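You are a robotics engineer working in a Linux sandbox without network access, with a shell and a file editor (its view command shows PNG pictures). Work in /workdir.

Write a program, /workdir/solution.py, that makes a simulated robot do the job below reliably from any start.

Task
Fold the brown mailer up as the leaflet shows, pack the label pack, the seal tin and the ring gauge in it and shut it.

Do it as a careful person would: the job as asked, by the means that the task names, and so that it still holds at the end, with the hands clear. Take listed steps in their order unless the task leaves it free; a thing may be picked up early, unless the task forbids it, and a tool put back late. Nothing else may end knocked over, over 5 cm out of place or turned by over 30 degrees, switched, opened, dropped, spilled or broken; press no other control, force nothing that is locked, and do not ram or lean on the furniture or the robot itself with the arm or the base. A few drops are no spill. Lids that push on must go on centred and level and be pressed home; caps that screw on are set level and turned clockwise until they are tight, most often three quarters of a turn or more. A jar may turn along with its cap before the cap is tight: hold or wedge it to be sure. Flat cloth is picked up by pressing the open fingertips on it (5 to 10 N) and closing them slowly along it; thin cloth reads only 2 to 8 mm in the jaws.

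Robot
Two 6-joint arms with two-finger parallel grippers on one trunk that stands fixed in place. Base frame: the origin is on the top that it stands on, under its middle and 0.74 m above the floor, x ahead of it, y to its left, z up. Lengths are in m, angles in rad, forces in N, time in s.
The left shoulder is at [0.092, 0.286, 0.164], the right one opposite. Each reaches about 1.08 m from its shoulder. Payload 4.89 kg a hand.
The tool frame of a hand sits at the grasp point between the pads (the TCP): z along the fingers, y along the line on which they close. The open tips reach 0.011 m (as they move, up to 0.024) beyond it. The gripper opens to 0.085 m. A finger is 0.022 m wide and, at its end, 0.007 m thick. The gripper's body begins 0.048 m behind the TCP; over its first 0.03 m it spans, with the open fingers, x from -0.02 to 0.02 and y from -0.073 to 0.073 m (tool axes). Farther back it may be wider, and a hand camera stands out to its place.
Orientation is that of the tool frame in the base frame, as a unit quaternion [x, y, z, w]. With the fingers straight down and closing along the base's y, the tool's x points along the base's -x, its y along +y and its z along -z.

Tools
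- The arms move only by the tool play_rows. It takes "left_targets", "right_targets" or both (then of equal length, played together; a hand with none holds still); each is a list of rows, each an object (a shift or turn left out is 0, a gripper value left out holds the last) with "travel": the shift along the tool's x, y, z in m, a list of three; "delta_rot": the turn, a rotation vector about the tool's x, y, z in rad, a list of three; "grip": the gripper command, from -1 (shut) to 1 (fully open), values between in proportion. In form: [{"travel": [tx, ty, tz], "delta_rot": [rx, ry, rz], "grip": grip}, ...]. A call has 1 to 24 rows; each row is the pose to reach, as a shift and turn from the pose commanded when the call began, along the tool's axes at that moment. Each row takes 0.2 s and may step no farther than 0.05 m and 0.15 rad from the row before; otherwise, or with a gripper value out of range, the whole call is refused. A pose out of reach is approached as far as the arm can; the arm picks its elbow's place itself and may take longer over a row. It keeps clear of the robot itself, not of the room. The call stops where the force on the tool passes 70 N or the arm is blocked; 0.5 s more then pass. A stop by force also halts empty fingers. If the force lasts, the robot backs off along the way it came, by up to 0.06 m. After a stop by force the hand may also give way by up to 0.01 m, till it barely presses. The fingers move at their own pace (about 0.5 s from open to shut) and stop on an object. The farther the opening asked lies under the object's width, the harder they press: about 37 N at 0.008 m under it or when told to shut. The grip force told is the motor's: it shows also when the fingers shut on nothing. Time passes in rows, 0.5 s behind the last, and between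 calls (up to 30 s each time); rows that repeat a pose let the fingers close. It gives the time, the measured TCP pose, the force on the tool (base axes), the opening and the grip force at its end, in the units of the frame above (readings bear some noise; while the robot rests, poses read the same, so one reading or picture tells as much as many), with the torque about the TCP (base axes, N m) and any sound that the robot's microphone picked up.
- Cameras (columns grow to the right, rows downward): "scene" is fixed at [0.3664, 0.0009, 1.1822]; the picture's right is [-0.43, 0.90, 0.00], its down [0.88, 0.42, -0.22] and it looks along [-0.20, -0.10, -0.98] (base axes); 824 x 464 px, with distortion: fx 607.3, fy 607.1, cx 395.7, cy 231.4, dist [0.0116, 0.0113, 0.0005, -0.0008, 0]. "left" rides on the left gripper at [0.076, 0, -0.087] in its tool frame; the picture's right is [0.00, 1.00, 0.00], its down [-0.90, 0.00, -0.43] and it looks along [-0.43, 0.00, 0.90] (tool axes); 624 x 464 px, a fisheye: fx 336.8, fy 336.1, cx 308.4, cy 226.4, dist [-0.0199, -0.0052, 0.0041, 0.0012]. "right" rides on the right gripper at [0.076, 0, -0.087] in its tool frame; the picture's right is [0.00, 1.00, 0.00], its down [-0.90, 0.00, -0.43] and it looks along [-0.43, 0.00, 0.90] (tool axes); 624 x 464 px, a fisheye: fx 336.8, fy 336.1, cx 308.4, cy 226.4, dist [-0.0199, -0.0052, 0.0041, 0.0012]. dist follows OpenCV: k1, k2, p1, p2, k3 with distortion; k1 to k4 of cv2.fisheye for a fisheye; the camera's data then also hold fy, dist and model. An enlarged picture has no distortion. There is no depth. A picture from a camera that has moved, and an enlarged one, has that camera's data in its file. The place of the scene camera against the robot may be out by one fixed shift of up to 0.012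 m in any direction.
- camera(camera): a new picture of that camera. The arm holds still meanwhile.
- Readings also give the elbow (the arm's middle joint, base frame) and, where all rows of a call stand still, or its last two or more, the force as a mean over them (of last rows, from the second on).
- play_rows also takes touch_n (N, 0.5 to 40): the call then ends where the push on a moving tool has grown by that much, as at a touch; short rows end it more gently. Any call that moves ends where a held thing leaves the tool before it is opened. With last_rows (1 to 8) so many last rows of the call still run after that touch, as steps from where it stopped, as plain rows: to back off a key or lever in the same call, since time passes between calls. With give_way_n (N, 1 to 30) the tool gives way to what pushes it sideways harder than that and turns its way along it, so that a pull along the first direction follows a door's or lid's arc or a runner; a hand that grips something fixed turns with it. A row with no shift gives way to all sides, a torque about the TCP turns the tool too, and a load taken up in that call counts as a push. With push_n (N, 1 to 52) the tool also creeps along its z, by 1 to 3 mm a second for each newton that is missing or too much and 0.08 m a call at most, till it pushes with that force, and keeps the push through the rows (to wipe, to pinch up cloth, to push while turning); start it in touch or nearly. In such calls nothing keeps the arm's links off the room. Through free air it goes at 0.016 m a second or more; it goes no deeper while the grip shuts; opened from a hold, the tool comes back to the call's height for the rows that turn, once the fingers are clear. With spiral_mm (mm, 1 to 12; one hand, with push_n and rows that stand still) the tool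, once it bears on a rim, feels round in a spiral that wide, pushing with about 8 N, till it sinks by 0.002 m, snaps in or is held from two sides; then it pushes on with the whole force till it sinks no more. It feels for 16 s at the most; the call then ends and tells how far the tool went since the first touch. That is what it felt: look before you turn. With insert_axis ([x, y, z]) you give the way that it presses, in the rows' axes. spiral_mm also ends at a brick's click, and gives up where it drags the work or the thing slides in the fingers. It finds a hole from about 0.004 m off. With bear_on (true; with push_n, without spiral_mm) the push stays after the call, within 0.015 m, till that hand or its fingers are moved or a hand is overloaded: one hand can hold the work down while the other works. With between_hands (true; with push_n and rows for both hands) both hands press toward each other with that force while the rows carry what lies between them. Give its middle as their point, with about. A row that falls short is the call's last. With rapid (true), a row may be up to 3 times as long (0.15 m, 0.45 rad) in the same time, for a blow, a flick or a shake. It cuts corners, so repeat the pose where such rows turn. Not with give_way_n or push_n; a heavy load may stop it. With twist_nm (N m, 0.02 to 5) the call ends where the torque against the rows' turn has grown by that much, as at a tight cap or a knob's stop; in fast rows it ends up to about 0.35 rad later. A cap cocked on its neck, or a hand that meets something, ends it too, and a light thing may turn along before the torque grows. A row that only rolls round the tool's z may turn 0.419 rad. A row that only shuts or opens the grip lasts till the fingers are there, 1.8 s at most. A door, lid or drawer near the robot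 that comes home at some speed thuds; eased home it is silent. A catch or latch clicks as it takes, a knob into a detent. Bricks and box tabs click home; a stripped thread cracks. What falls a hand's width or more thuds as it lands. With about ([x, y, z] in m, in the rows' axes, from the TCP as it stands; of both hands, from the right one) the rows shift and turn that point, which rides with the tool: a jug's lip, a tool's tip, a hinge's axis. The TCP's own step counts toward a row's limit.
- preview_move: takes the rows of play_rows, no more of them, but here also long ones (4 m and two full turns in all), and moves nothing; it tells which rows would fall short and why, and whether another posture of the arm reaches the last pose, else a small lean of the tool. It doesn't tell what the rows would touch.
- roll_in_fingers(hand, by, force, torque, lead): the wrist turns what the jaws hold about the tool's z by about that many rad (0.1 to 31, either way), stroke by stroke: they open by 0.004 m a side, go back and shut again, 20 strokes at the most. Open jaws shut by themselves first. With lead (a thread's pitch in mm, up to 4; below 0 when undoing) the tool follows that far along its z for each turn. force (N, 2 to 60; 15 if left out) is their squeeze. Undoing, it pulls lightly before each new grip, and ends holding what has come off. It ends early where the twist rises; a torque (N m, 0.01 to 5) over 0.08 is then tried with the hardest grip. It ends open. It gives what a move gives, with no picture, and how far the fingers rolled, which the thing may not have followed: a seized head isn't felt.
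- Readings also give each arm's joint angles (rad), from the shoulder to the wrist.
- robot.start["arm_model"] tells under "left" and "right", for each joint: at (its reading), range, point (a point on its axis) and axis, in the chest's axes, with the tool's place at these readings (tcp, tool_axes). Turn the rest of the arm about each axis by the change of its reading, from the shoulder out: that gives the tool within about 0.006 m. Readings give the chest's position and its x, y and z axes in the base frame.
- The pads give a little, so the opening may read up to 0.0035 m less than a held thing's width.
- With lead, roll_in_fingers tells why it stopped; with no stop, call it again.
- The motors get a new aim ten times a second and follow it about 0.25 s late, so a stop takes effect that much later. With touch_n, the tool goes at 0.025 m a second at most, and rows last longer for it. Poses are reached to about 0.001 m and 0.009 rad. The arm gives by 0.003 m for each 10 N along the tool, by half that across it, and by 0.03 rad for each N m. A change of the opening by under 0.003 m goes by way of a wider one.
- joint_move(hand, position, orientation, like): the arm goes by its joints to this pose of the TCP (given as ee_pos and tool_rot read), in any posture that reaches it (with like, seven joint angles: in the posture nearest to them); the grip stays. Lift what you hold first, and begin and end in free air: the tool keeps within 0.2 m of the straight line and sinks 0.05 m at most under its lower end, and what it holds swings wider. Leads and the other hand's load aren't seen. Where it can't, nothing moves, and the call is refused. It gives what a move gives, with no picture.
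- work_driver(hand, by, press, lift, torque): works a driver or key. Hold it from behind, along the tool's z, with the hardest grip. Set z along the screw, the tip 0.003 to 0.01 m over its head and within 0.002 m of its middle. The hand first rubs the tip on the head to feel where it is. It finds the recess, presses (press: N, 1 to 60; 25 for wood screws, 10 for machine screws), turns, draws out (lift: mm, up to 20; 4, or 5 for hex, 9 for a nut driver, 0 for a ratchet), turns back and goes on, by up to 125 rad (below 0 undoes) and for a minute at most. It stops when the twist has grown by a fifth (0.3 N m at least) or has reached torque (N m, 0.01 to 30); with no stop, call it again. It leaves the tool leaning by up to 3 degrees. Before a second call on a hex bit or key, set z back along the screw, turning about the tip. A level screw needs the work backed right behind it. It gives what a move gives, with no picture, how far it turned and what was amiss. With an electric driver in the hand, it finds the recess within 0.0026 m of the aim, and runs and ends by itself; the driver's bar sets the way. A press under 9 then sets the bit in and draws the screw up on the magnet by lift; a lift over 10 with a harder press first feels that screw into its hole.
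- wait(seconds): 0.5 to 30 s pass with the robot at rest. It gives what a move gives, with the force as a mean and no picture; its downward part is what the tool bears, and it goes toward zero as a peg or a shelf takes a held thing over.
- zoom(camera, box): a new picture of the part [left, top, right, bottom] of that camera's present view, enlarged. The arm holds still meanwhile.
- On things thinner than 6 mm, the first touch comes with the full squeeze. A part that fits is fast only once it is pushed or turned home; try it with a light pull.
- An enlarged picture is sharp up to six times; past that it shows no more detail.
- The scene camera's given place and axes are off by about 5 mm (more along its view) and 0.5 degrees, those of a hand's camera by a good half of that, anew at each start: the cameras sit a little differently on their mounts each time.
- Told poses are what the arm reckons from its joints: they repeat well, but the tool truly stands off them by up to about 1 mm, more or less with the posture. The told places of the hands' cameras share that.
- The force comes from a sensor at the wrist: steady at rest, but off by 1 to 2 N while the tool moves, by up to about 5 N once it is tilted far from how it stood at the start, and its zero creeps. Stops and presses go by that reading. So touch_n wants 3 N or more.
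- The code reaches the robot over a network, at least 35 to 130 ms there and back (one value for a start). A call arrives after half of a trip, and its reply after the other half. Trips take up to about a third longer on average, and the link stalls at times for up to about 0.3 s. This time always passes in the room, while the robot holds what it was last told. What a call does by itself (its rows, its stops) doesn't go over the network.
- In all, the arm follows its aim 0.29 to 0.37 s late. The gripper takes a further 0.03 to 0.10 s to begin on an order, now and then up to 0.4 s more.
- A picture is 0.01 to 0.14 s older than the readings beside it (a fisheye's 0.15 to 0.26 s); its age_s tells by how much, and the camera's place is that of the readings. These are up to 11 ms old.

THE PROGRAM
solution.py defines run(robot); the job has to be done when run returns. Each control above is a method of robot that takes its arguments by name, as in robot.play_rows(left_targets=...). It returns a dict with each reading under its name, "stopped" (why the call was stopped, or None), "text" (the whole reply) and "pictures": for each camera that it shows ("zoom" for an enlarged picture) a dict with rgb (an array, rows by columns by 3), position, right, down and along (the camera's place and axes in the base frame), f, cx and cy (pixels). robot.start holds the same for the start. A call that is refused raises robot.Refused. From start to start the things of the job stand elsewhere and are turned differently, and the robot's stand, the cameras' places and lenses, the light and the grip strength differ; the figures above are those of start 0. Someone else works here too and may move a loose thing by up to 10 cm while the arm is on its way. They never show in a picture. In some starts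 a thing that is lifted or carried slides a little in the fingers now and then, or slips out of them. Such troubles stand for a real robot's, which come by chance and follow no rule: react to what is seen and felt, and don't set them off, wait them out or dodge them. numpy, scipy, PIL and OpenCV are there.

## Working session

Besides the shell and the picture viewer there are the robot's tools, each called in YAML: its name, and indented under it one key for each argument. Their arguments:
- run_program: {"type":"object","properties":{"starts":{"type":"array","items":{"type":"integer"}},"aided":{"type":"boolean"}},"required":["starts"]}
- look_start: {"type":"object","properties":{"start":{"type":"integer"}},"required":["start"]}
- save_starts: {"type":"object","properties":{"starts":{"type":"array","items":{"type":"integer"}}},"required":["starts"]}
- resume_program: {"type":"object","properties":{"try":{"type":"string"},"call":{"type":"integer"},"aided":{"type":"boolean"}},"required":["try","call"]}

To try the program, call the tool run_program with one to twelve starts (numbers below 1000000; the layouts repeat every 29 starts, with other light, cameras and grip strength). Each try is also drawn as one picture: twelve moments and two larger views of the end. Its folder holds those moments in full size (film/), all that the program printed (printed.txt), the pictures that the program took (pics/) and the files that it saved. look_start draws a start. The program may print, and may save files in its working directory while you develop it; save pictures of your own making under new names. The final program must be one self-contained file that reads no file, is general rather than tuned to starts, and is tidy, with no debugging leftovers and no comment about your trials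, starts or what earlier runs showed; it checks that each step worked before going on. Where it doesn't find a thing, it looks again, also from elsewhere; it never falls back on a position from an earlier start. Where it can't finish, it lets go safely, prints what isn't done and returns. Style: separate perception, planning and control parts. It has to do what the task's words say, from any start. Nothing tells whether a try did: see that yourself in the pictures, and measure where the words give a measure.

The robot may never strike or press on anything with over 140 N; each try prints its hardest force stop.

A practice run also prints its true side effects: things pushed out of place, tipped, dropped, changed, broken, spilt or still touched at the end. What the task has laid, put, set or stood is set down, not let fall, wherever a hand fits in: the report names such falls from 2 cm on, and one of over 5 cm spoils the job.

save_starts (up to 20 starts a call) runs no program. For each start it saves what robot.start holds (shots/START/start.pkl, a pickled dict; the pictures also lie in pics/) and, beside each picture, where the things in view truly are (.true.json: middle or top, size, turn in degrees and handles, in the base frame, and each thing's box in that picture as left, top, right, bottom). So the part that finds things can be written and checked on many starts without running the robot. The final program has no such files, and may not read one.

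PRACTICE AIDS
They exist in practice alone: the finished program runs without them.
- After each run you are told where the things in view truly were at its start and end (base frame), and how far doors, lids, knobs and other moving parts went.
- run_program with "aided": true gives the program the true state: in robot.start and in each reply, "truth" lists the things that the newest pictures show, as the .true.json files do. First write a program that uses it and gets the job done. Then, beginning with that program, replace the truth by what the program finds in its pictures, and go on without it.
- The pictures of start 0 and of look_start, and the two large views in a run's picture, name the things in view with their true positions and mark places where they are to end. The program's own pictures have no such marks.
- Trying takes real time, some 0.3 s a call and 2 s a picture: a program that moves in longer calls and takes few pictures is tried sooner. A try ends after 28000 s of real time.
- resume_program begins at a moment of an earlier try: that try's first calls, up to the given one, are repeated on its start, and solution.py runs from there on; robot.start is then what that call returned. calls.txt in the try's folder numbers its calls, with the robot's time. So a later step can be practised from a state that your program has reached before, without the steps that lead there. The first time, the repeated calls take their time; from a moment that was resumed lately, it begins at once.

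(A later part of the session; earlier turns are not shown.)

```bash
cd /workdir; cat src/a_model.py
```

```text
"""Fold the mailer, pack the three things in it and shut it.

Lengths are in mm and angles in degrees, except for joint angles and at the robot's interface.
The box frame lies under the middle of the mailer's floor: X to the box's right, Y towards the lid.
The parts of this file: models, perception, planning, control, the job.
"""
import contextlib
import copy
import itertools
import re
from collections import namedtuple

import cv2
import numpy as np
from scipy.optimize import least_squares
from scipy.sparse.csgraph import dijkstra
from scipy.spatial.transform import Rotation

# ======================================================================================
# Models: frames, the card, the arms
# ======================================================================================

HANDS = ('left', 'right')
OTHER = {'left': 'right', 'right': 'left'}
SIDES = {'left': -1, 'right': 1}
UP = np.array([0.0, 0.0, 1.0])


class Failed(Exception):
    """A step could not be planned or did not work."""


class Slipped(Failed):
    """A thing is not in the fingers."""


def pose(rotation=np.eye(3), position=(0, 0, 0)):
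    """4x4 frame(s) from rotation(s) and position(s)."""
    rotation, position = np.asarray(rotation, float), np.asarray(position, float)
    frame = np.zeros(np.broadcast_shapes(rotation.shape[:-2], position.shape[:-1]) + (4, 4))
    frame[..., :3, :3], frame[..., :3, 3], frame[..., 3, 3] = rotation, position, 1
    return frame


def turn(axis, angle):
    return Rotation.from_rotvec(np.radians(angle) * np.asarray(axis, float)).as_matrix()


def turn_about(point, axis, angle):
    spin = turn(axis, angle)
    return pose(spin, point - spin @ np.asarray(point, float))


def flat_pose(x, y, yaw):
    return pose(turn(UP, yaw), (x, y, 0))


def yaw_of(frame):
    return np.degrees(np.arctan2(frame[1, 0], frame[0, 0]))


def apply(frame, points):
    return np.asarray(points, float) @ frame[:3, :3].T + frame[:3, 3]


def shifted(frame, by):
    return pose(frame[..., :3, :3], frame[..., :3, 3] + by)


def apart(a, b):
    """Distance and angle (rad) between two frames."""
    return np.linalg.norm(a[:3, 3] - b[:3, 3]), Rotation.from_matrix(a[:3, :3].T @ b[:3, :3]).magnitude()


def between(a, b, share):
    spin = Rotation.from_matrix(a[:3, :3].T @ b[:3, :3]).as_rotvec()
    return pose(a[:3, :3] @ Rotation.from_rotvec(spin * share).as_matrix(),
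                a[:3, 3] + (b[:3, 3] - a[:3, 3]) * share)


# ---- the card ----

CARD = 3.0
Panel = namedtuple('Panel', 'parent out hinge outline')  # out: from the hinge to the free edge


def rectangle(x0, x1, y0, y1):
    return [(x0, y0), (x1, y0), (x1, y1), (x0, y1)]


def cut_panels():
    """The blank as it lies flat, each panel after its parent."""
    panels = {
        'floor': (None, (0, 0), 0, rectangle(-93.3, 93.3, -56.5, 56.5)),
        'front wall': ('floor', (0, -1), 56.5, rectangle(-90, 90, -123, -56.5)),
        'back wall': ('floor', (0, 1), 56.5, rectangle(-90, 90, 56.5, 123.5)),
        'lid': ('back wall', (0, 1), 123.5, rectangle(-82, 82, 123.5, 233)),
        'tuck flap': ('lid', (0, 1), 233, [(-77, 233), (77, 233), (77, 273), (71.1, 287.1), (57, 293),
                                           (-57, 293), (-71.1, 287.1), (-77, 273)]),
    }
    ear = np.array([(90, 59.5), (141.5, 59.5), (141.5, 105), (118, 119), (90, 121)])
    wing = [(82, 126), (104, 131), (122, 143), (134, 158), (139.5, 172), (139.5, 205), (82, 226)]
    for side, sign in SIDES.items():
        for name, parent, hinge, outline in (
                ('front ear', 'front wall', 90, ear * (1, -1)),
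                ('back ear', 'back wall', 90, ear),
                ('lid wing', 'lid', 82, wing),
                ('outer wall', 'floor', 93.3, rectangle(93.3, 160.3, -57.5, 57.5)),
                ('wall top', f'{side} outer wall', 160.3, rectangle(160.3, 167.1, -54, 54)),
                ('inner wall', f'{side} wall top', 167.1, rectangle(167.1, 231, -51, 51))):
            panels[f'{side} {name}'] = (parent, (sign, 0), hinge, np.array(outline) * (sign, 1))
    return {name: Panel(parent, np.array([*out, 0.0]), hinge, np.array(outline, float))
            for name, (parent, out, hinge, outline) in panels.items()}


def edge_lines(outline):
    """Outward normals and offsets of a convex outline's edges."""
    run = np.roll(outline, -1, 0) - outline
    normals = run[:, ::-1] * (1, -1) / np.linalg.norm(run, axis=1)[:, None]
    normals *= np.sign(((outline - outline.mean(0)) * normals).sum(1))[:, None]
    return normals, (normals * outline).sum(1)


PANELS = cut_panels()
EDGES = {name: edge_lines(panel.outline) for name, panel in PANELS.items()}


def folded(name, angle):
    panel = PANELS[name]
    return turn_about(panel.out * panel.hinge + UP * CARD / 2, np.cross(panel.out, UP), angle)


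def panel_frames(angles):
    """For each panel, the frame that takes its points on the flat blank to the box frame."""
    frames = {'floor': np.eye(4)}
    for name, panel in PANELS.items():
        if panel.parent:
            frames[name] = frames[panel.parent] @ folded(name, angles.get(name, 0))
    return frames


def rest_angle(fold, held=True):
    """Where a crease springs back to from this fold, at once or after being held."""
    return max(0.0, (0.63 if held else 0.53) * (fold - 8))


# ---- the things to pack ----

SIZES = {'label pack': (85, 52), 'seal tin': (52, 52), 'ring gauge': (53, 53)}
THING_HEIGHT = 16.0


def thing_spheres(name):
    """A thing as spheres in its own frame, which lies under its middle with x along its length."""
    length, width = SIZES[name]
    if length == width:
        rim = np.exp(1j * np.radians(np.arange(0, 360, 30))) * (width / 2 - 7)
        spots = zip(rim.real, rim.imag)
    else:
        spots = itertools.product(np.linspace(-1, 1, 7) * (length / 2 - 7), np.linspace(-1, 1, 4) * (width / 2 - 7))
    return np.array([(x, y, THING_HEIGHT / 2, THING_HEIGHT / 2) for x, y in spots])


# ---- the arms: the right one is the mirror image of the left ----

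SHOULDER = np.array([60.0, 420.0, 164.0])
JOINT_LOW = np.array([-2.967, -1.658, 0.035, -1.152, -2.967, -3.054])
JOINT_HIGH = np.array([2.967, 1.955, 2.862, 4.765, 2.967, 3.054])
UPPER_ARM, FOREARM, WRIST_DROP, WRIST_OFFSET, TOOL_LENGTH = 425.0, 392.0, 100.0, 134.0, 242.0
MIRROR = {'left': np.array([1.0, 1, 1]), 'right': np.array([1.0, -1, 1])}
MAX_OPENING = 85.0
CAMERA_MOUNT = pose(turn((0, 1, 0), -25.5) @ turn(UP, 90), (76, 0, -87))  # axes: right, down, along


def arm_points(hand, joints):
    """Joint places and link directions for rows of joint angles."""
    q = np.atleast_2d(joints).T[..., None]
    out = np.cos(q[0]) * (1, 0, 0) - np.sin(q[0]) * (0, 1, 0)
    side = np.cross(UP, out)
    upper = np.sin(q[1]) * out + np.cos(q[1]) * UP
    fore = np.sin(q[1] + q[2]) * out + np.cos(q[1] + q[2]) * UP
    drop = np.cos(q[1] + q[2] - q[3]) * out - np.sin(q[1] + q[2] - q[3]) * UP
    z = -np.cos(q[4]) * side - np.sin(q[4]) * np.cross(drop, side)
    x = -np.cos(q[5]) * drop + np.sin(q[5]) * np.cross(z, drop)
    elbow = SHOULDER + UPPER_ARM * upper - 7 * side
    wrist1 = elbow + FOREARM * fore
    wrist2 = wrist1 - (WRIST_OFFSET - 7) * side
    wrist3 = wrist2 + WRIST_DROP * drop
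    points = dict(base=SHOULDER + 0 * side, side=side, upper=upper, fore=fore, drop=drop, z=z, x=x,
                  shoulder=SHOULDER - 138 * side, elbow=elbow, wrist1=wrist1, wrist2=wrist2,
                  wrist3=wrist3, tcp=wrist3 + TOOL_LENGTH * z)
    points = {name: value * MIRROR[hand] for name, value in points.items()}
    points['y'] = np.cross(points['z'], points['x'])
    return points


def tool_poses(hand, joints):
    p = arm_points(hand, joints)
    return pose(np.stack([p['x'], p['y'], p['z']], -1), p['tcp'])


def joints_for(hand, poses):
    """Elbow-up joint angles for tool poses, and their distance from the joint limits (< 0: none)."""
    poses = np.reshape(poses, (-1, 4, 4))
    x, z, tcp = (poses[:, :3, i] * MIRROR[hand] for i in (0, 2, 3))
    wrist = tcp - TOOL_LENGTH * z - SHOULDER
    radius = np.hypot(wrist[:, 0], wrist[:, 1])
    pan = -np.arctan2(wrist[:, 1], wrist[:, 0]) - np.arcsin(np.clip(WRIST_OFFSET / radius, -1, 1))
    pan = (pan + np.pi) % (2 * np.pi) - np.pi
    out = np.stack([np.cos(pan), -np.sin(pan), 0 * pan], 1)
    side = np.cross(UP, out)
    swing = np.arccos(np.clip(-(z * side).sum(1), -0.9999, 0.9999))
    drop = np.cross(z, side) / np.sin(swing)[:, None]
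    reach = wrist - WRIST_DROP * drop
    ahead, above = (reach * out).sum(1), reach[:, 2]
    cosine = (ahead ** 2 + above ** 2 - UPPER_ARM ** 2 - FOREARM ** 2) / (2 * UPPER_ARM * FOREARM)
    elbow = np.arccos(np.clip(cosine, -1, 1))
    lift = np.arctan2(ahead, above) - np.arctan2(FOREARM * np.sin(elbow), UPPER_ARM + FOREARM * np.cos(elbow))
    pitch = (lift + elbow - np.arctan2(-drop[:, 2], (drop * out).sum(1)) + 1.335) % (2 * np.pi) - 1.335
    roll = np.arctan2((x * np.cross(z, drop)).sum(1), -(x * drop).sum(1))
    joints = np.stack([pan, lift, elbow, pitch, swing, roll], 1)
    room = np.minimum(joints - JOINT_LOW, JOINT_HIGH - joints).min(1)
    room = np.minimum(room, np.sin(swing) - 0.25)
    return joints, np.where((radius > WRIST_OFFSET + 5) & (abs(cosine) < 1), room, -1)


def arm_capsules(p):
    """The links as capsules (starts, ends, radii), from the base to the hand."""
    side, x, y, z, tcp = p['side'], p['x'], p['y'], p['z'], p['tcp']
    starts, ends, radii = zip(
        (p['base'] - 100 * UP, p['base'] + 20 * UP, 60),
        (p['shoulder'] - 20 * side, p['shoulder'] + 100 * side, 60),
        (p['shoulder'], p['shoulder'] + 400 * p['upper'], 50),
        (p['elbow'] - 140 * side, p['elbow'] - 20 * side, 55),
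        (p['elbow'] + 10 * p['fore'], p['wrist1'], 38),
        (p['wrist1'] + 20 * side, p['wrist1'] - 120 * side, 40),
        (p['wrist2'] - 10 * p['drop'], p['wrist2'] + 110 * p['drop'], 40),
        (p['wrist3'] - 20 * z, p['wrist3'] + 80 * z, 40),
        (tcp - 150 * z, tcp - 100 * z, 40),
        (tcp - 65 * z - 45 * y, tcp - 65 * z + 45 * y, 20),
        (tcp - 40 * z, tcp + 12 * z, 13),
        (tcp - 100 * z + 76 * x, tcp - 115 * z + 40 * x, 18),
        (tcp - 98 * z - 40 * x, tcp - 110 * z - 40 * x, 20))
    return np.stack(starts, 1), np.stack(ends, 1), np.array(radii, float)


MAST = (np.array([[(0, 0, -20), (-70, 0, 95), (-3, 0, 100), (-68, 0, 400.0)]]),
        np.array([[(0, 0, 30), (45, 0, 95), (-68, 0, 400), (-170, 0, 760.0)]]), np.array([50, 30, 20, 20.0]))
OWN_PAIRS = np.array([(i, j) for i in range(5) for j in range(i + 4, 13)]).T


def tip_reach(opening):
    """How far the fingertips stand beyond the TCP."""
    return np.sqrt(57.15 ** 2 - (opening / 2 - 5) ** 2) - 32.8


def hand_spheres(opening):
    """The hand as spheres in the tool frame: rows of x, y, z, radius."""
    half, tip = opening / 2, tip_reach(opening)
    inner = np.array([half + 7.7, tip - 44.3])
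    outer = inner + (17.9, -6.5)
    swing = np.arccos((half - 5) / 57.15) - 0.855
    knuckle = (30.6, -83.5) + 31.7 * np.array([np.cos(swing - 0.12), np.sin(swing - 0.12)])
    finger = [(x, half + 3.5, tip - depth, 4.5) for x in (-6.5, 0, 6.5) for depth in (4.5, 13, 22, 32)]
    finger += [(0, half + 7, tip - depth, 6.5) for depth in (13, 23, 33)]
    finger += [(x, *point, 7) for x in (-6.5, 6.5) for point in np.linspace(outer, knuckle, 4)]
    finger += [(x, *point, 7) for x in (-12, 12) for point in np.linspace(inner, (12.7, -77), 4)]
    finger += [(0, *(inner + outer) / 2 + (0, 5), 9), (0, *(knuckle + (30.6, -83.5)) / 2, 12)]
    body = [(0, y, -84, 20) for y in (-20, 0, 20)] + [(0, 0, z, 39) for z in (-118, -150, -185, -220, -255)]
    body += [(78, y, -97, 16) for y in (-8, 8)] + [(50, 0, -112, 16), (-39, 0, -98, 19), (-39, 0, -120, 19)]
    return np.vstack([finger, np.array(finger) * (1, -1, 1, 1), body])


SHUT_TIP = np.array([(x * a, y * b, z) for x, y, z in ((11, 5.7, 24), (7, 12.7, 17.7))
                     for a in (-1, 1) for b in (-1, 1)])


class World:
    """What the program believes: the box, the table's edge, loose things and the arms."""

    def __init__(self):
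        self.box = None
        self.angles = dict.fromkeys(PANELS, 0.0)
        self.table_edge = np.inf
        self.things = {}
        self.loads = {}
        self.joints = {}
        self.opening = {}

    def imagine(self, box=None, angles=(), joints=()):
        """A copy with another place of the box, other creases or other (rows of) joint angles."""
        other = copy.copy(self)
        other.box = self.box if box is None else box
        other.angles, other.joints = {**self.angles, **dict(angles)}, {**self.joints, **dict(joints)}
        return other

    def tipped(self, crease, angle, angles=()):
        """A copy in which a panel still lies flat, and the floor is tipped up about the crease to it."""
        return self.imagine(self.box @ folded(crease, -angle), {crease: angle, **dict(angles)})

    def sweep(self, crease, angles):
        return [self.imagine(angles={crease: angle}) for angle in angles]

    def passing(self, hand, poses):
        """A copy in which an arm fills all the room that it takes on its way through some poses."""
        return self.imagine(joints={hand: joints_for(hand, np.array(poses))[0]})

    def along(self, direction):
        """A direction of the box frame in the base frame."""
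        return self.box[:3, :3] @ np.asarray(direction, float)

    def sign(self, hand):
        """+1 for the arm on the box's right, -1 for the other."""
        return 1 if self.box[1, 0] * MIRROR[hand][1] > 0 else -1

    def side(self, hand):
        return 'right' if self.sign(hand) > 0 else 'left'

    def is_packed(self, name):
        return name in self.things and all(abs(apply(np.linalg.inv(self.box), self.things[name][:3, 3]))
                                           < (85, 55, 55))

    def frame(self, panel):
        return self.box @ panel_frames(self.angles)[panel]
```

```bash
cd /workdir; cat src/c_plan.py
```

```text
# ======================================================================================
# Planning
# ======================================================================================

ROOMY = 6.0  # more slack than this is no better
# One pose of a stroke: the tool's rotations to choose from (box frame), the TCP's place and an extra
# cost for each, the opening, the creases' angles then, and the panels that the fingers may touch.
Key = namedtuple('Key', 'rotations places cost opening angles touching')


def segment_gaps(a, b, c, d):
    """Distances between the segments a-b and c-d."""
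    def dot(p, q):
        return np.einsum('...i,...i', p, q)
    u, v, w = b - a, d - c, a - c
    uu, uv, vv, uw, vw = dot(u, u), dot(u, v), dot(v, v), dot(u, w), dot(v, w)
    s = np.clip((uv * vw - vv * uw) / np.maximum(uu * vv - uv * uv, 1e-6), 0, 1)
    t = np.clip((uv * s + vw) / np.maximum(vv, 1e-6), 0, 1)
    s = np.clip((uv * t - uw) / np.maximum(uu, 1e-6), 0, 1)
    return np.linalg.norm(w + s[..., None] * u - t[..., None] * v, axis=-1)


def capsule_gap(mine, theirs):
    gaps = segment_gaps(mine[0][:, :, None], mine[1][:, :, None], theirs[0][:, None], theirs[1][:, None])
    return (gaps - mine[2][:, None] - theirs[2]).min((1, 2))


def robot_slack(world, hand, points, with_other):
    """Room to spare between an arm and the rest of the robot."""
    starts, ends, radii = mine = arm_capsules(points)
    i, j = OWN_PAIRS
    own = segment_gaps(starts[:, i], ends[:, i], starts[:, j], ends[:, j]) - radii[i] - radii[j]
    theirs = arm_capsules(arm_points(OTHER[hand], world.joints[OTHER[hand]]))
    if with_other:
        theirs = theirs[0].reshape(1, -1, 3), theirs[1].reshape(1, -1, 3), np.tile(theirs[2], len(theirs[0]))
    else:
        theirs = theirs[0][:1, :1], theirs[1][:1, :1], theirs[2][:1]
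    return 0.5 * np.min([own.min(1) - 43, capsule_gap(mine, MAST) - 10, capsule_gap(mine, theirs) - 20], 0)


def room_slack(world, hand, points, opening, angles, touching):
    """Room to spare between an arm and the card, the table and the loose things."""
    spheres = np.vstack([hand_spheres(opening), world.loads.get(hand, np.zeros((0, 4)))])
    from_tip = tip_reach(opening) - spheres[:, 2]
    axes = np.stack([points['x'], points['y'], points['z']], 1)
    wrist = [points['wrist2'], points['wrist1'], (points['wrist2'] + points['wrist3']) / 2,
             (points['wrist1'] + points['wrist2']) / 2]
    wrist += [points['wrist1'] - back * points['fore'] for back in (55, 110, 165, 220)]
    centres = np.concatenate([spheres[:, :3] @ axes + points['tcp'][:, None], np.stack(wrist, 1)], 1)
    centres = centres.astype(np.float32)
    from_tip = np.append(from_tip, [300] * len(wrist))
    reach = np.append(spheres[:, 3], [48] * len(wrist)) + np.clip(0.1 * from_tip - 4, -2, 8)
    fingers = from_tip < (75 if 'deep' in touching else 40)
    over_table = (centres[..., 0] < world.table_edge + 15 + reach) & ~(fingers & ('table' in touching))
    gaps = np.where(over_table, centres[..., 2], np.inf)
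    for name, thing in world.things.items():
        length, width = SIZES[name]
        off = (centres[..., :2] - thing[:2, 3]) @ thing[:2, :2]
        beside = (np.linalg.norm(off, axis=-1) - width / 2 if length == width
                  else (abs(off) - (length / 2, width / 2)).max(-1))
        gap = np.hypot(np.maximum(beside, 0), np.maximum(centres[..., 2] - thing[2, 3] - THING_HEIGHT, 0))
        gaps = np.minimum(gaps, np.where(fingers & (name in touching), np.inf, gap))
    if world.box is not None:
        limit = (reach + 27).astype(np.float32)
        for name, frame in panel_frames(angles).items():
            back = np.linalg.inv(world.box @ frame).astype(np.float32)
            off = abs(centres @ back[2, :3] + (back[2, 3] - np.float32(CARD / 2)))
            near = np.nonzero((off < limit) & ~(fingers & (name in touching)))
            normals, offsets = EDGES[name]
            beside = (normals @ back[:2, :3] @ centres[near].T + (normals @ back[:2, 3] - offsets)[:, None]).max(0)
            gaps[near] = np.minimum(gaps[near], np.hypot(np.maximum(beside, 0), off[near]) - CARD / 2)
    return np.minimum((gaps - reach).min(1), 25)


def slack(world, hand, joints, opening, angles=None, touching=(), with_other=True):
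    """Room to spare for rows of joint angles; below 0 is too near."""
    if len(joints) > 500:
        return np.concatenate([slack(world, hand, part, opening, angles, touching, with_other)
                               for part in np.array_split(joints, 1 + len(joints) // 400)])
    points = arm_points(hand, joints)
    room = robot_slack(world, hand, points, with_other)
    free = room > 0
    if free.any():
        points = {name: value[free] for name, value in points.items()}
        room[free] = np.minimum(room[free], room_slack(world, hand, points, opening, angles or world.angles, touching))
    return room


def leaning(leans, rolls):
    """Rotations of a downward tool: its wrist leans towards each (X, Y), its x axis points at each roll."""
    rotations = [turn((-y, x, 0), 1) @ turn(UP, roll) for x, y in leans for roll in rolls]
    return np.array(rotations) @ np.diag([1.0, -1, -1])


LEANS = [(x, y) for x in range(-70, 71, 10) for y in range(-70, 71, 10) if np.hypot(x, y) < 73]
ANY_WAY = leaning(LEANS, range(0, 360, 15))


def lean_cost(rotations, lean, weight):
    """Grows as the tool's axis strays from the given lean; weight is the cost at about 30 degrees."""
    return weight * 7.5 * (1 - rotations[:, :, 2] @ leaning([lean], [0])[0][:, 2])


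def tip_places(rotations, point, normal, gap=0.0):
    """TCP places at which the shut fingertips stand by gap off a surface, their middle over point."""
    depth = -np.einsum('i,nij,kj->nk', normal, rotations, SHUT_TIP - (0, 0, 24)).min(1)
    return point + (depth + gap)[:, None] * normal - 24 * rotations[:, :, 2]


def plan_stroke(world, hand, keys, with_other=True):
    """The cheapest smooth chain of poses through the keys: its cost and the poses in the base frame."""
    best, last, layers = np.zeros(1), world.joints[hand][None], []
    for number, key in enumerate(keys):
        poses = world.box @ pose(key.rotations, key.places)
        joints, room = joints_for(hand, poses)
        chosen = np.flatnonzero((room > 0.04) & (key.cost < 30))
        total, came_from = key.cost + 100 * np.clip(0.25 - room, 0, None) ** 2, np.zeros(len(poses), int)
        for part in np.array_split(chosen, 1 + len(chosen) // 200):
            moves = (joints[part] ** 2).sum(1)[:, None] + (last ** 2).sum(1) - 2 * joints[part] @ last.T
            if layers:
                alike = poses[part, :3, :3].reshape(-1, 9) @ layers[-1][0][:, :3, :3].reshape(-1, 9).T
                steps = best + 25 * moves + 1e6 * ((moves > 1.5) | (alike < 1 + 2 * np.cos(np.radians(19))))
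            else:
                steps = best + 0.3 * moves
            total[part] += steps.min(1)
            came_from[part] = steps.argmin(1)
        chosen = chosen[total[chosen] < 1e5]
        spare = slack(world, hand, joints[chosen], key.opening, {**world.angles, **key.angles},
                      key.touching, with_other) if len(chosen) else np.zeros(0)
        chosen, spare = chosen[spare > 0], spare[spare > 0]
        if not len(chosen):
            raise Failed(f'the {hand} hand has no room at pose {number + 1} of {len(keys)}')
        best, last = total[chosen] + 0.3 * np.clip(ROOMY - spare, 0, None) ** 2, joints[chosen]
        layers.append((poses[chosen], came_from[chosen]))
    index, chain = best.argmin(), []
    for poses, came_from in reversed(layers):
        chain.insert(0, poses[index])
        index = came_from[index]
    return best.min(), chain


def plan_fixed(hand, key, panel, scenes, with_other=True):
    """The best of a key's poses for a hand that stays with a panel through the scenes (worlds).
    Returns its cost and its pose in each scene."""
    on_panel = np.linalg.inv(panel_frames(scenes[0].angles)[panel]) @ pose(key.rotations, key.places)
    chosen, cost, last = np.argsort(key.cost), np.array(key.cost, float), None
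    for scene in scenes:
        joints, room = joints_for(hand, scene.frame(panel) @ on_panel[chosen])
        moves = ((joints - (scene.joints[hand] if last is None else last)) ** 2).sum(1)
        cost[chosen] += 100 * np.clip(0.25 - room, 0, None) ** 2 + (0.3 * moves if last is None else 0)
        usable = np.flatnonzero((room > 0.04) & ((moves < 4) | (last is None)))[:2000]
        spare = slack(scene, hand, joints[usable], key.opening, None, key.touching, with_other)
        cost[chosen[usable]] += 0.3 * np.clip(ROOMY - spare, 0, None) ** 2
        chosen, last = chosen[usable[spare > 0]], joints[usable[spare > 0]]
        if not len(chosen):
            raise Failed(f'the {hand} hand has no room at the {panel}')
    best = chosen[cost[chosen].argmin()]
    return cost[best], [scene.frame(panel) @ on_panel[best] for scene in scenes]


def pose_costs(world, hand, poses, opening, touching=(), with_other=True):
    """For each pose, a cost that grows as room gets scarce; infinite where there is none."""
    joints, room = joints_for(hand, poses)
    spare = np.full(len(joints), -1.0)
    if (room > 0.04).any():
        spare[room > 0.04] = slack(world, hand, joints[room > 0.04], opening, None, touching, with_other)
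    cost = 100 * np.clip(0.25 - room, 0, None) ** 2 + 0.3 * np.clip(ROOMY - spare, 0, None) ** 2
    return np.where(spare > 0, cost, np.inf)


def plan_travel(world, hand, goal, opening):
    """A way through free air from where the arm is to a pose: legs of (poses, slack along them)."""
    start = tool_poses(hand, world.joints[hand])[0]
    random = np.random.default_rng(0)
    stops = [start, goal]
    for end in (start, goal):
        stops += [shifted(end, UP * rise - end[:3, 2] * back)
                  for rise in (0, 25, 70, 150, 260) for back in (0, 25, 70, 150) if rise or back]
        stops += [shifted(end, random.normal(0, spread, 3) + UP * spread / 2) for spread in (25, 70) * 25]
    for share in random.random(80):
        stop = between(start, goal, share)
        stops.append(pose(turn(random.normal(0, 1, 3), 15) @ stop[:3, :3],
                          stop[:3, 3] + random.normal((80, 0, 140), 90)))
    joints, room = joints_for(hand, np.array(stops))
    joints[0] = world.joints[hand]
    spare = slack(world, hand, joints, opening)
    usable = np.flatnonzero(((room > 0.04) & (spare > 3)) | (np.arange(len(stops)) < 2))
    joints, spare, places = joints[usable], spare[usable], np.array(stops)[usable, :3, 3]
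    lengths = (np.linalg.norm(places[:, None] - places, axis=-1)
               + 120 * np.linalg.norm(joints[:, None] - joints, axis=-1))
    costs, legs = lengths + 60, {}
    for _ in range(400):
        before, route = dijkstra(costs, indices=0, return_predecessors=True)[1], [1]
        while route[0] > 0:
            route.insert(0, before[route[0]])
        if route[0] < 0:
            break
        fresh = [leg for leg in zip(route, route[1:]) if leg not in legs]
        if not fresh:
            return [legs[leg] for leg in zip(route, route[1:])]
        for i, j in fresh:
            shares = np.linspace(0, 1, int(lengths[i, j] / 6) + 2)
            along = joints[i] + shares[:, None] * (joints[j] - joints[i])
            room = slack(world, hand, along, opening)
            # Keep well clear, except close to an end that is itself tight.
            wanted = np.minimum(min(spare[i], 8) - 0.7 + 0.06 * lengths[i, j] * shares,
                                min(spare[j], 8) - 0.7 + 0.06 * lengths[i, j] * (1 - shares))
            legs[i, j] = tool_poses(hand, along), room
            if (room < np.minimum(wanted, 8)).any():
                # Legs that pass the same spot are likely to fail too.
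                spot = legs[i, j][0][room.argmin(), :3, 3]
                costs += (costs > 0) * 120 * np.exp(-(segment_gaps(places[:, None], places, spot, spot) / 35) ** 2)
                costs[i, j] = costs[j, i] = 0
    raise Failed(f'the {hand} hand finds no way')
```

```bash
cd /workdir; cat src/c2_keys.py
```

```text
# ---- strokes ----

TIP_CLEAR = 0.3  # a fingertip that catches a flat edge stays this far above the table


def family(crease):
    """A panel and all that hangs on it."""
    names = [crease]
    for name, panel in PANELS.items():
        if panel.parent in names:
            names.append(name)
    return tuple(names)


def push_key(world, crease, angle, spot, gap=0.0, lean=(0, 0), also=None):
    """The shut fingertips on the outer face of a flap folded to angle; spot is on the flat blank."""
    angles = {**(also or {}), crease: angle}
    frame = panel_frames({**world.angles, **angles})[crease]
    normal = -frame[:3, 2]
    along = ANY_WAY.transpose(0, 2, 1) @ normal
    give = 2.5 * along ** 2 @ (0.4, 1.0, 0.3)
    places = tip_places(ANY_WAY, apply(frame, (*spot, 0)), normal, gap or -give)
    cost = 60 * np.clip(0.3 + along[:, 2], 0, None) ** 2 + along[:, 1] ** 2 + lean_cost(ANY_WAY, lean, 0.5)
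    return Key(ANY_WAY, places, cost, 0, angles, family(crease) + (PANELS[crease].parent,))


def lift_keys(world, crease, edge, outward, folds):
    """An upright fingertip that bears on a flap's free edge and takes it up along its arc."""
    outward = np.array([*outward, 0.0]) / np.hypot(*outward)
    across = np.cross(UP, outward)[:2]
    heading = np.degrees(np.arctan2(outward[1], outward[0]))
    rotations = leaning([across * lean for lean in range(-20, 21, 5)], (heading, heading + 180))
    level = tip_places(rotations, UP * TIP_CLEAR, UP) + 11 * outward
    keys = []
    for fold in folds:
        frame = panel_frames({**world.angles, crease: fold})[crease]
        sink = np.interp(fold, (36, 60, 90), (0, 12, 18))
        point = apply(frame, (*edge, 0))
        if fold > 90:
            point = point - frame[:3, :3] @ PANELS[crease].out * sink
        else:
            point = point - UP * sink
        keys.append(Key(rotations, level + point, lean_cost(rotations, (0, 0), 8), 0, {crease: fold},
                        family(crease) + ('table',)))
    return keys


def edge_key(world, crease, angle, edge, gap=0.0, overlap=16):
    """The side of the shut fingers against the free edge of a flap that stands off the table."""
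    frame = panel_frames({**world.angles, crease: angle})[crease]
    away = PANELS[crease].out
    along = abs(ANY_WAY.transpose(0, 2, 1) @ away)
    half = np.maximum(along[:, :2] @ (11, 5.7), along[:, :2] @ (7, 12.7)) - 1.5 * along[:, 1] ** 2
    places = apply(frame, (*edge, 0)) + (half + gap)[:, None] * away - (24 - overlap) * ANY_WAY[:, :, 2]
    cost = lean_cost(ANY_WAY, 10 * away[:2], 2) + 60 * np.clip(ANY_WAY[:, :, 2] @ away, 0, None) ** 2
    return Key(ANY_WAY, places, cost, 0, {crease: angle}, family(crease))


def roll_keys(world, side):
    """The fingers raise a side wall, open, roll it over the ears and squeeze it upright.
    The leading finger pushes; the trailing one ends outside and keeps the outer wall up.
    At the end they rise, since the tabs would jam on the floor if the wall were dragged down."""
    sign, outer = SIDES[side], f'{side} outer wall'
    touching = family(outer) + (f'{side} front ear', f'{side} back ear')

    def key(fold, roll, along, opening, thick, beyond=0, lean=0):
        """A spot of the leading finger (thick: from its pad; beyond: from its tip) on the inner wall."""
        first = min(0.8 * roll, 90)
        angles = {outer: fold, f'{side} wall top': first, f'{side} inner wall': roll - first}
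        spot = apply(panel_frames(angles)[f'{side} inner wall'], (sign * (167.1 + along), -2, 0))
        rotations = leaning([(sign * lean, y) for y in range(-25, 1, 5)], (90, 270))
        outward = rotations[:, :, 1] * np.sign(sign * rotations[:, :1, 1])
        opening = 95.5 - abs(spot[0]) if opening is None else opening
        places = (spot + (opening / 2 + thick) * outward + (beyond - tip_reach(opening)) * rotations[:, :, 2]
                  + np.outer(11 * abs(rotations[:, 2, 0]), UP) * (beyond == 0))
        return Key(rotations, places, lean_cost(rotations, (sign * lean, -5), 3), opening, angles,
                   touching + ('deep',) * (roll > 130))
    start = world.angles[outer]
    keys = [key(start, 0, 64, 0, 30, 28, 15)._replace(touching=())]
    keys += [key(fold, 0, 64, opening, 10.5, 26, lean) for fold, opening, lean in zip(
        np.linspace(start, 90, 7), (0, 0, 0, 16, 32, 48, 64), (15, 15, 15, 10, 5, 0, 0))]
    keys += [key(90, roll, along, 64, thick) for roll, along, thick in (
        (20, 44, 10), (40, 44, 6), (65, 45, 5), (90, 47, 3), (105, 48, 0))]
    return keys + [key(90, roll, along, None, 0)
                   for roll, along in ((120, 50), (140, 56), (156, 58), (168, 53), (180, 46))]


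def shut_keys(world, sign):
    """The open fingers astride the lid's front edge: the rear one brings the lid down, and the front one
    folds the tuck flap in, so that it enters behind the front wall. The hand leans to its own side (sign)."""
    def key(lid, tuck, on_lid, on_tuck=None, lean=0, opening=0, gaps=(0, 0)):
        angles = {'lid': lid, 'tuck flap': tuck}
        frames = panel_frames({**world.angles, **angles})
        rear = apply(frames['lid'], (0, 233 - on_lid, -gaps[0]))
        span = opening * turn((1, 0, 0), -lean) @ (0, -1, 0)
        if on_tuck:
            span = apply(frames['tuck flap'], (0, 233 + on_tuck, -gaps[1])) - rear
        opening = np.linalg.norm(span)
        y, x = span / opening, np.array([1.0, 0, 0])
        rotations = np.array([turn(y, tilt) @ np.column_stack([x * flip, y * flip, np.cross(x, y)])
                              for tilt in range(-25, 26, 5) for flip in (1, -1)])
        z = rotations[:, :, 2]
        places = rear + span / 2 - tip_reach(opening) * z - 11 * abs(z[:, :1]) * np.cross(x, y)
        return Key(rotations, places, 30 * (z[:, 0] + 0.34 * sign) ** 2, opening, angles, ('lid', 'tuck flap'))
    start, rest = world.angles['lid'], world.angles['tuck flap']
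    return ([key(start, rest, -10, 36, gaps=(11, 6)), key(start, 80, 12, 37, gaps=(7, 0))]
            + [key(max(lid, start), tuck, on_lid, on_tuck) for lid, tuck, on_lid, on_tuck in (
                (8, 82, 17, 39), (22, 84, 25, 40), (36, 88, 32, 40), (50, 96, 38, 40), (50, 110, 38, 38),
                (50, 124, 38, 36), (57, 123, 38, 35), (64, 118, 38, 32), (68, 114, 38, 30))]
            + [key(lid, tuck, 36, lean=lean, opening=opening) for lid, tuck, lean, opening in (
                (69, 101, -17, 50), (72, 98, -3, 66), (80, 93, 0, 70), (87, 90, 0, 70), (93, 90, 0, 70))])


# ---- holding, carrying, looking ----

def plan_hold(hand, spot, lean, scenes, with_other=False):
    """The shut fingertips on a part of the blank that lies flat."""
    flat = [name for name, frame in panel_frames(scenes[0].angles).items() if frame[2, 2] > 0.99]
    places = tip_places(ANY_WAY, np.array([*spot, CARD]), UP)
    cost = lean_cost(ANY_WAY, lean, 3) + 30 * np.clip(0.8 + ANY_WAY[:, 2, 2], 0, None)
    return plan_fixed(hand, Key(ANY_WAY, places, cost, 0, {}, (*flat, 'table')), 'floor', scenes, with_other)[1][0]


def plan_rim_hold(world, hand):
    """The shut fingertips on the top of a side wall, just outside the lid's way."""
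    sign = world.sign(hand)
    rotations = leaning([(sign * x, y) for x in (5, 10, 15, 20) for y in range(-20, 21, 10)], (0, 180))
    places = (sign * 99.0, -5, 70.5) - 24 * rotations[:, :, 2]
    key = Key(rotations, places, lean_cost(rotations, (sign * 12, 0), 2), 0, {},
              family(f'{world.side(hand)} outer wall'))
    return plan_fixed(hand, key, 'floor', [world.imagine(angles={'lid': lid}) for lid in (0, 25, 52)])[1][0]


def plan_seating(world, hand):
    """The shut fingertips on the top of a side wall, over the inner wall and between its tabs."""
    side = world.side(hand)
    rotations = leaning([(0, y) for y in range(-20, 1, 5)], (0, 180))
    places = tip_places(rotations, np.array([SIDES[side] * 86.0, -8, 71.5]), UP)
    key = Key(rotations, places, lean_cost(rotations, (0, 0), 4), 0, {},
              (*family(f'{side} outer wall'), f'{side} front ear', f'{side} back ear'))
    return plan_fixed(hand, key, 'floor', [world], False)[1][0]


def plan_pinch(hand, panel, scenes, spots, with_other=True):
    """The fingers either side of the front wall or the tuck flap, from its free edge: a pose for each scene."""
    sign, frame = scenes[-1].sign(hand), panel_frames(scenes[0].angles)[panel]
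    depth, crease = (-88, 'front wall') if panel == 'front wall' else (262, 'back wall')
    upright = leaning([(x, 0) for x in range(-40, 41, 10)], (0, 180))
    rotations = np.tile(frame[:3, :3] @ folded(crease, -90)[:3, :3] @ upright, (len(spots), 1, 1))
    tips = np.repeat(apply(frame, [(sign * x, depth, CARD / 2) for x in spots]), len(upright), 0)
    cost = np.tile(lean_cost(upright, (0, 0), 1), len(spots))
    key = Key(rotations, tips - 24 * rotations[:, :, 2], cost, 20, {}, (panel,))
    return plan_fixed(hand, key, panel, scenes, with_other)[1]


Carry = namedtuple('Carry', 'cost hand pick place grasp')


def grasp_pose(name, lean, flip):
    """The tool in a thing's frame: across its width, the wrist leaning along its length."""
    rotation = leaning([(lean, 0)], (flip,))[0]
    height = 5 + 11 * abs(rotation[2, 0])
    return pose(rotation, UP * (height - 5 * rotation[2, 2]) - (tip_reach(SIZES[name][1]) - 5) * rotation[:, 2])


def above(at, rise):
    """A pose over another, drawn back a little along the tool."""
    return shifted(at, rise * UP - 0.3 * rise * at[..., :3, 2])


def pick_opening(world, name):
    return SIZES[name][1] + 12 if world.is_packed(name) else MAX_OPENING - 3


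def plan_carry(world, hand, name, targets):
    """The cheapest grasp that suits both where a thing lies and one of the targets (frames for it)."""
    length, width = SIZES[name]
    lying = world.things[name] @ pose([turn(UP, yaw) for yaw in range(0, 360, 15 if length == width else 180)])
    beneath = [other for other, at in world.things.items() if apart(at, world.things[name])[0] < 45]
    best = Carry(np.inf, hand, None, None, None)
    for lean, flip in itertools.product(range(0, 41, 5), (0, 180)):
        grasp = grasp_pose(name, lean, flip)
        picks, places = lying @ grasp, targets @ grasp
        cost = sum(pose_costs(world, hand, shifted(picks, rise * UP), pick_opening(world, name),
                              ('table', 'floor', *beneath)) for rise in (0, 45))
        if np.isfinite(cost).any():
            more = sum(pose_costs(world, hand, above(places, rise), width + 12, ('table', 'floor', *SIZES))
                       for rise in (0, 25, 55))
            swing = ((joints_for(hand, picks)[0][:, None] - joints_for(hand, places)[0]) ** 2).sum(-1)
            total = cost[:, None] + more + 0.2 * swing + lean / 20
            i, j = np.unravel_index(total.argmin(), total.shape)
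            if total[i, j] < best.cost:
                best = Carry(total[i, j], hand, picks[i], places[j], grasp)
    return best


def swung_aside(hand):
    """Poses in which an idle arm points in various directions, high over the table."""
    return tool_poses(hand, np.radians([(pan, 8, 78, 86, 90, 0) for pan in (0, -25, -50, -75, -100, 20)]))


def plan_view(world, hand, target, heading, height, distance, roll=0):
    """A pose whose camera looks at a point from about this heading (base frame), angle of height and distance.
    The point lies above the fingers in the picture; roll 0 has the picture upright."""
    views, costs = [], []
    for turned, raised, rolled in itertools.product(range(-30, 31, 10), range(-10, 21, 5), range(-180, 180, 15)):
        level = turn(UP, heading + turned) @ np.array([[0.0, 0, -1], [1, 0, 0], [0, -1, 0]])
        axes = level @ turn((1, 0, 0), -(height + raised)) @ turn(UP, rolled)
        views.append(pose(axes @ turn((1, 0, 0), -12), target - distance * axes[:, 2]))
        off = (rolled - roll + 180) % 360 - 180
        costs.append((turned / 15) ** 2 + (raised / 8) ** 2 + (off / 40) ** 2)
    poses = np.array(views) @ np.linalg.inv(CAMERA_MOUNT)
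    swing = ((joints_for(hand, poses)[0] - world.joints[hand]) ** 2).sum(1)
    costs = np.array(costs) + 0.1 * swing + 8 * (1 + poses[:, 2, 2])
    best = np.argsort(costs)[:900]
    costs = costs[best] + 3 * pose_costs(world, hand, poses[best], MAX_OPENING, with_other=False)
    if not np.isfinite(costs).any():
        raise Failed(f'the {hand} camera has no room')
    return poses[best[costs.argmin()]]


# ---- where to work ----

def flat_distance(boxes, points):
    """How far points on the table are from the flat blank, at the nearest of several places of it."""
    local = np.array([apply(np.linalg.inv(box), points)[:, :2] for box in boxes])
    return np.min([(local @ normals.T - offsets).max(-1) for normals, offsets in EDGES.values()], (0, 1))


def way_through(places):
    return [between(a, b, share) for a, b in zip(places, places[1:]) for share in np.linspace(0, 1, 12)]


def in_the_way(world, places):
    """The things that the flat blank would meet if it slid through these places."""
    return [name for name in world.things if flat_distance(
        way_through(places), apply(world.things[name], thing_spheres(name)[:, :3])).min() < 22]


def plan_places(world):
    """Where to raise the lid, far enough ahead for it to clear the mast, and where to do the rest:
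    about midway between the arms, and on the table by a good margin."""
    if world.table_edge < 340:
        raise Failed('the table has no room for the mailer')
    x = min(np.clip(world.table_edge - 55, 320, 370), world.table_edge - 36)
    options = [(flat_pose(max(x, 353), y, 90), flat_pose(x, y, 90)) for y in (0, -20, 20, -40, 40)]
    return min(options[:5 if x > 335 else 3], key=lambda places: len(in_the_way(world, [world.box, *places])))


def free_spots(world, name, places):
    """Frames for a thing on the table, near it but clear of the blank's way, the arms and the other things."""
    here = world.things[name][:3, 3]
    spots = np.array([(x, y, 0.0) for x in np.arange(100, world.table_edge - 60, 20)[:18]
                      for y in range(-460, 461, 20)])
    free = flat_distance(way_through(places), spots) > SIZES[name][0] / 2 + 35
    for hand in HANDS:
        free &= np.linalg.norm((spots - SHOULDER * MIRROR[hand])[:, :2], axis=1) > 225
    for other, at in world.things.items():
        free &= (other == name) | (np.linalg.norm(spots - at[:3, 3], axis=1) > 105)
    spots = spots[free][np.argsort(np.linalg.norm(spots[free] - here, axis=1))[:4]]
    if not len(spots):
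        raise Failed(f'there is no free place for the {name}')
    return np.array([pose(turn(UP, yaw), spot) for spot in spots for yaw in range(0, 360, 30)])
```

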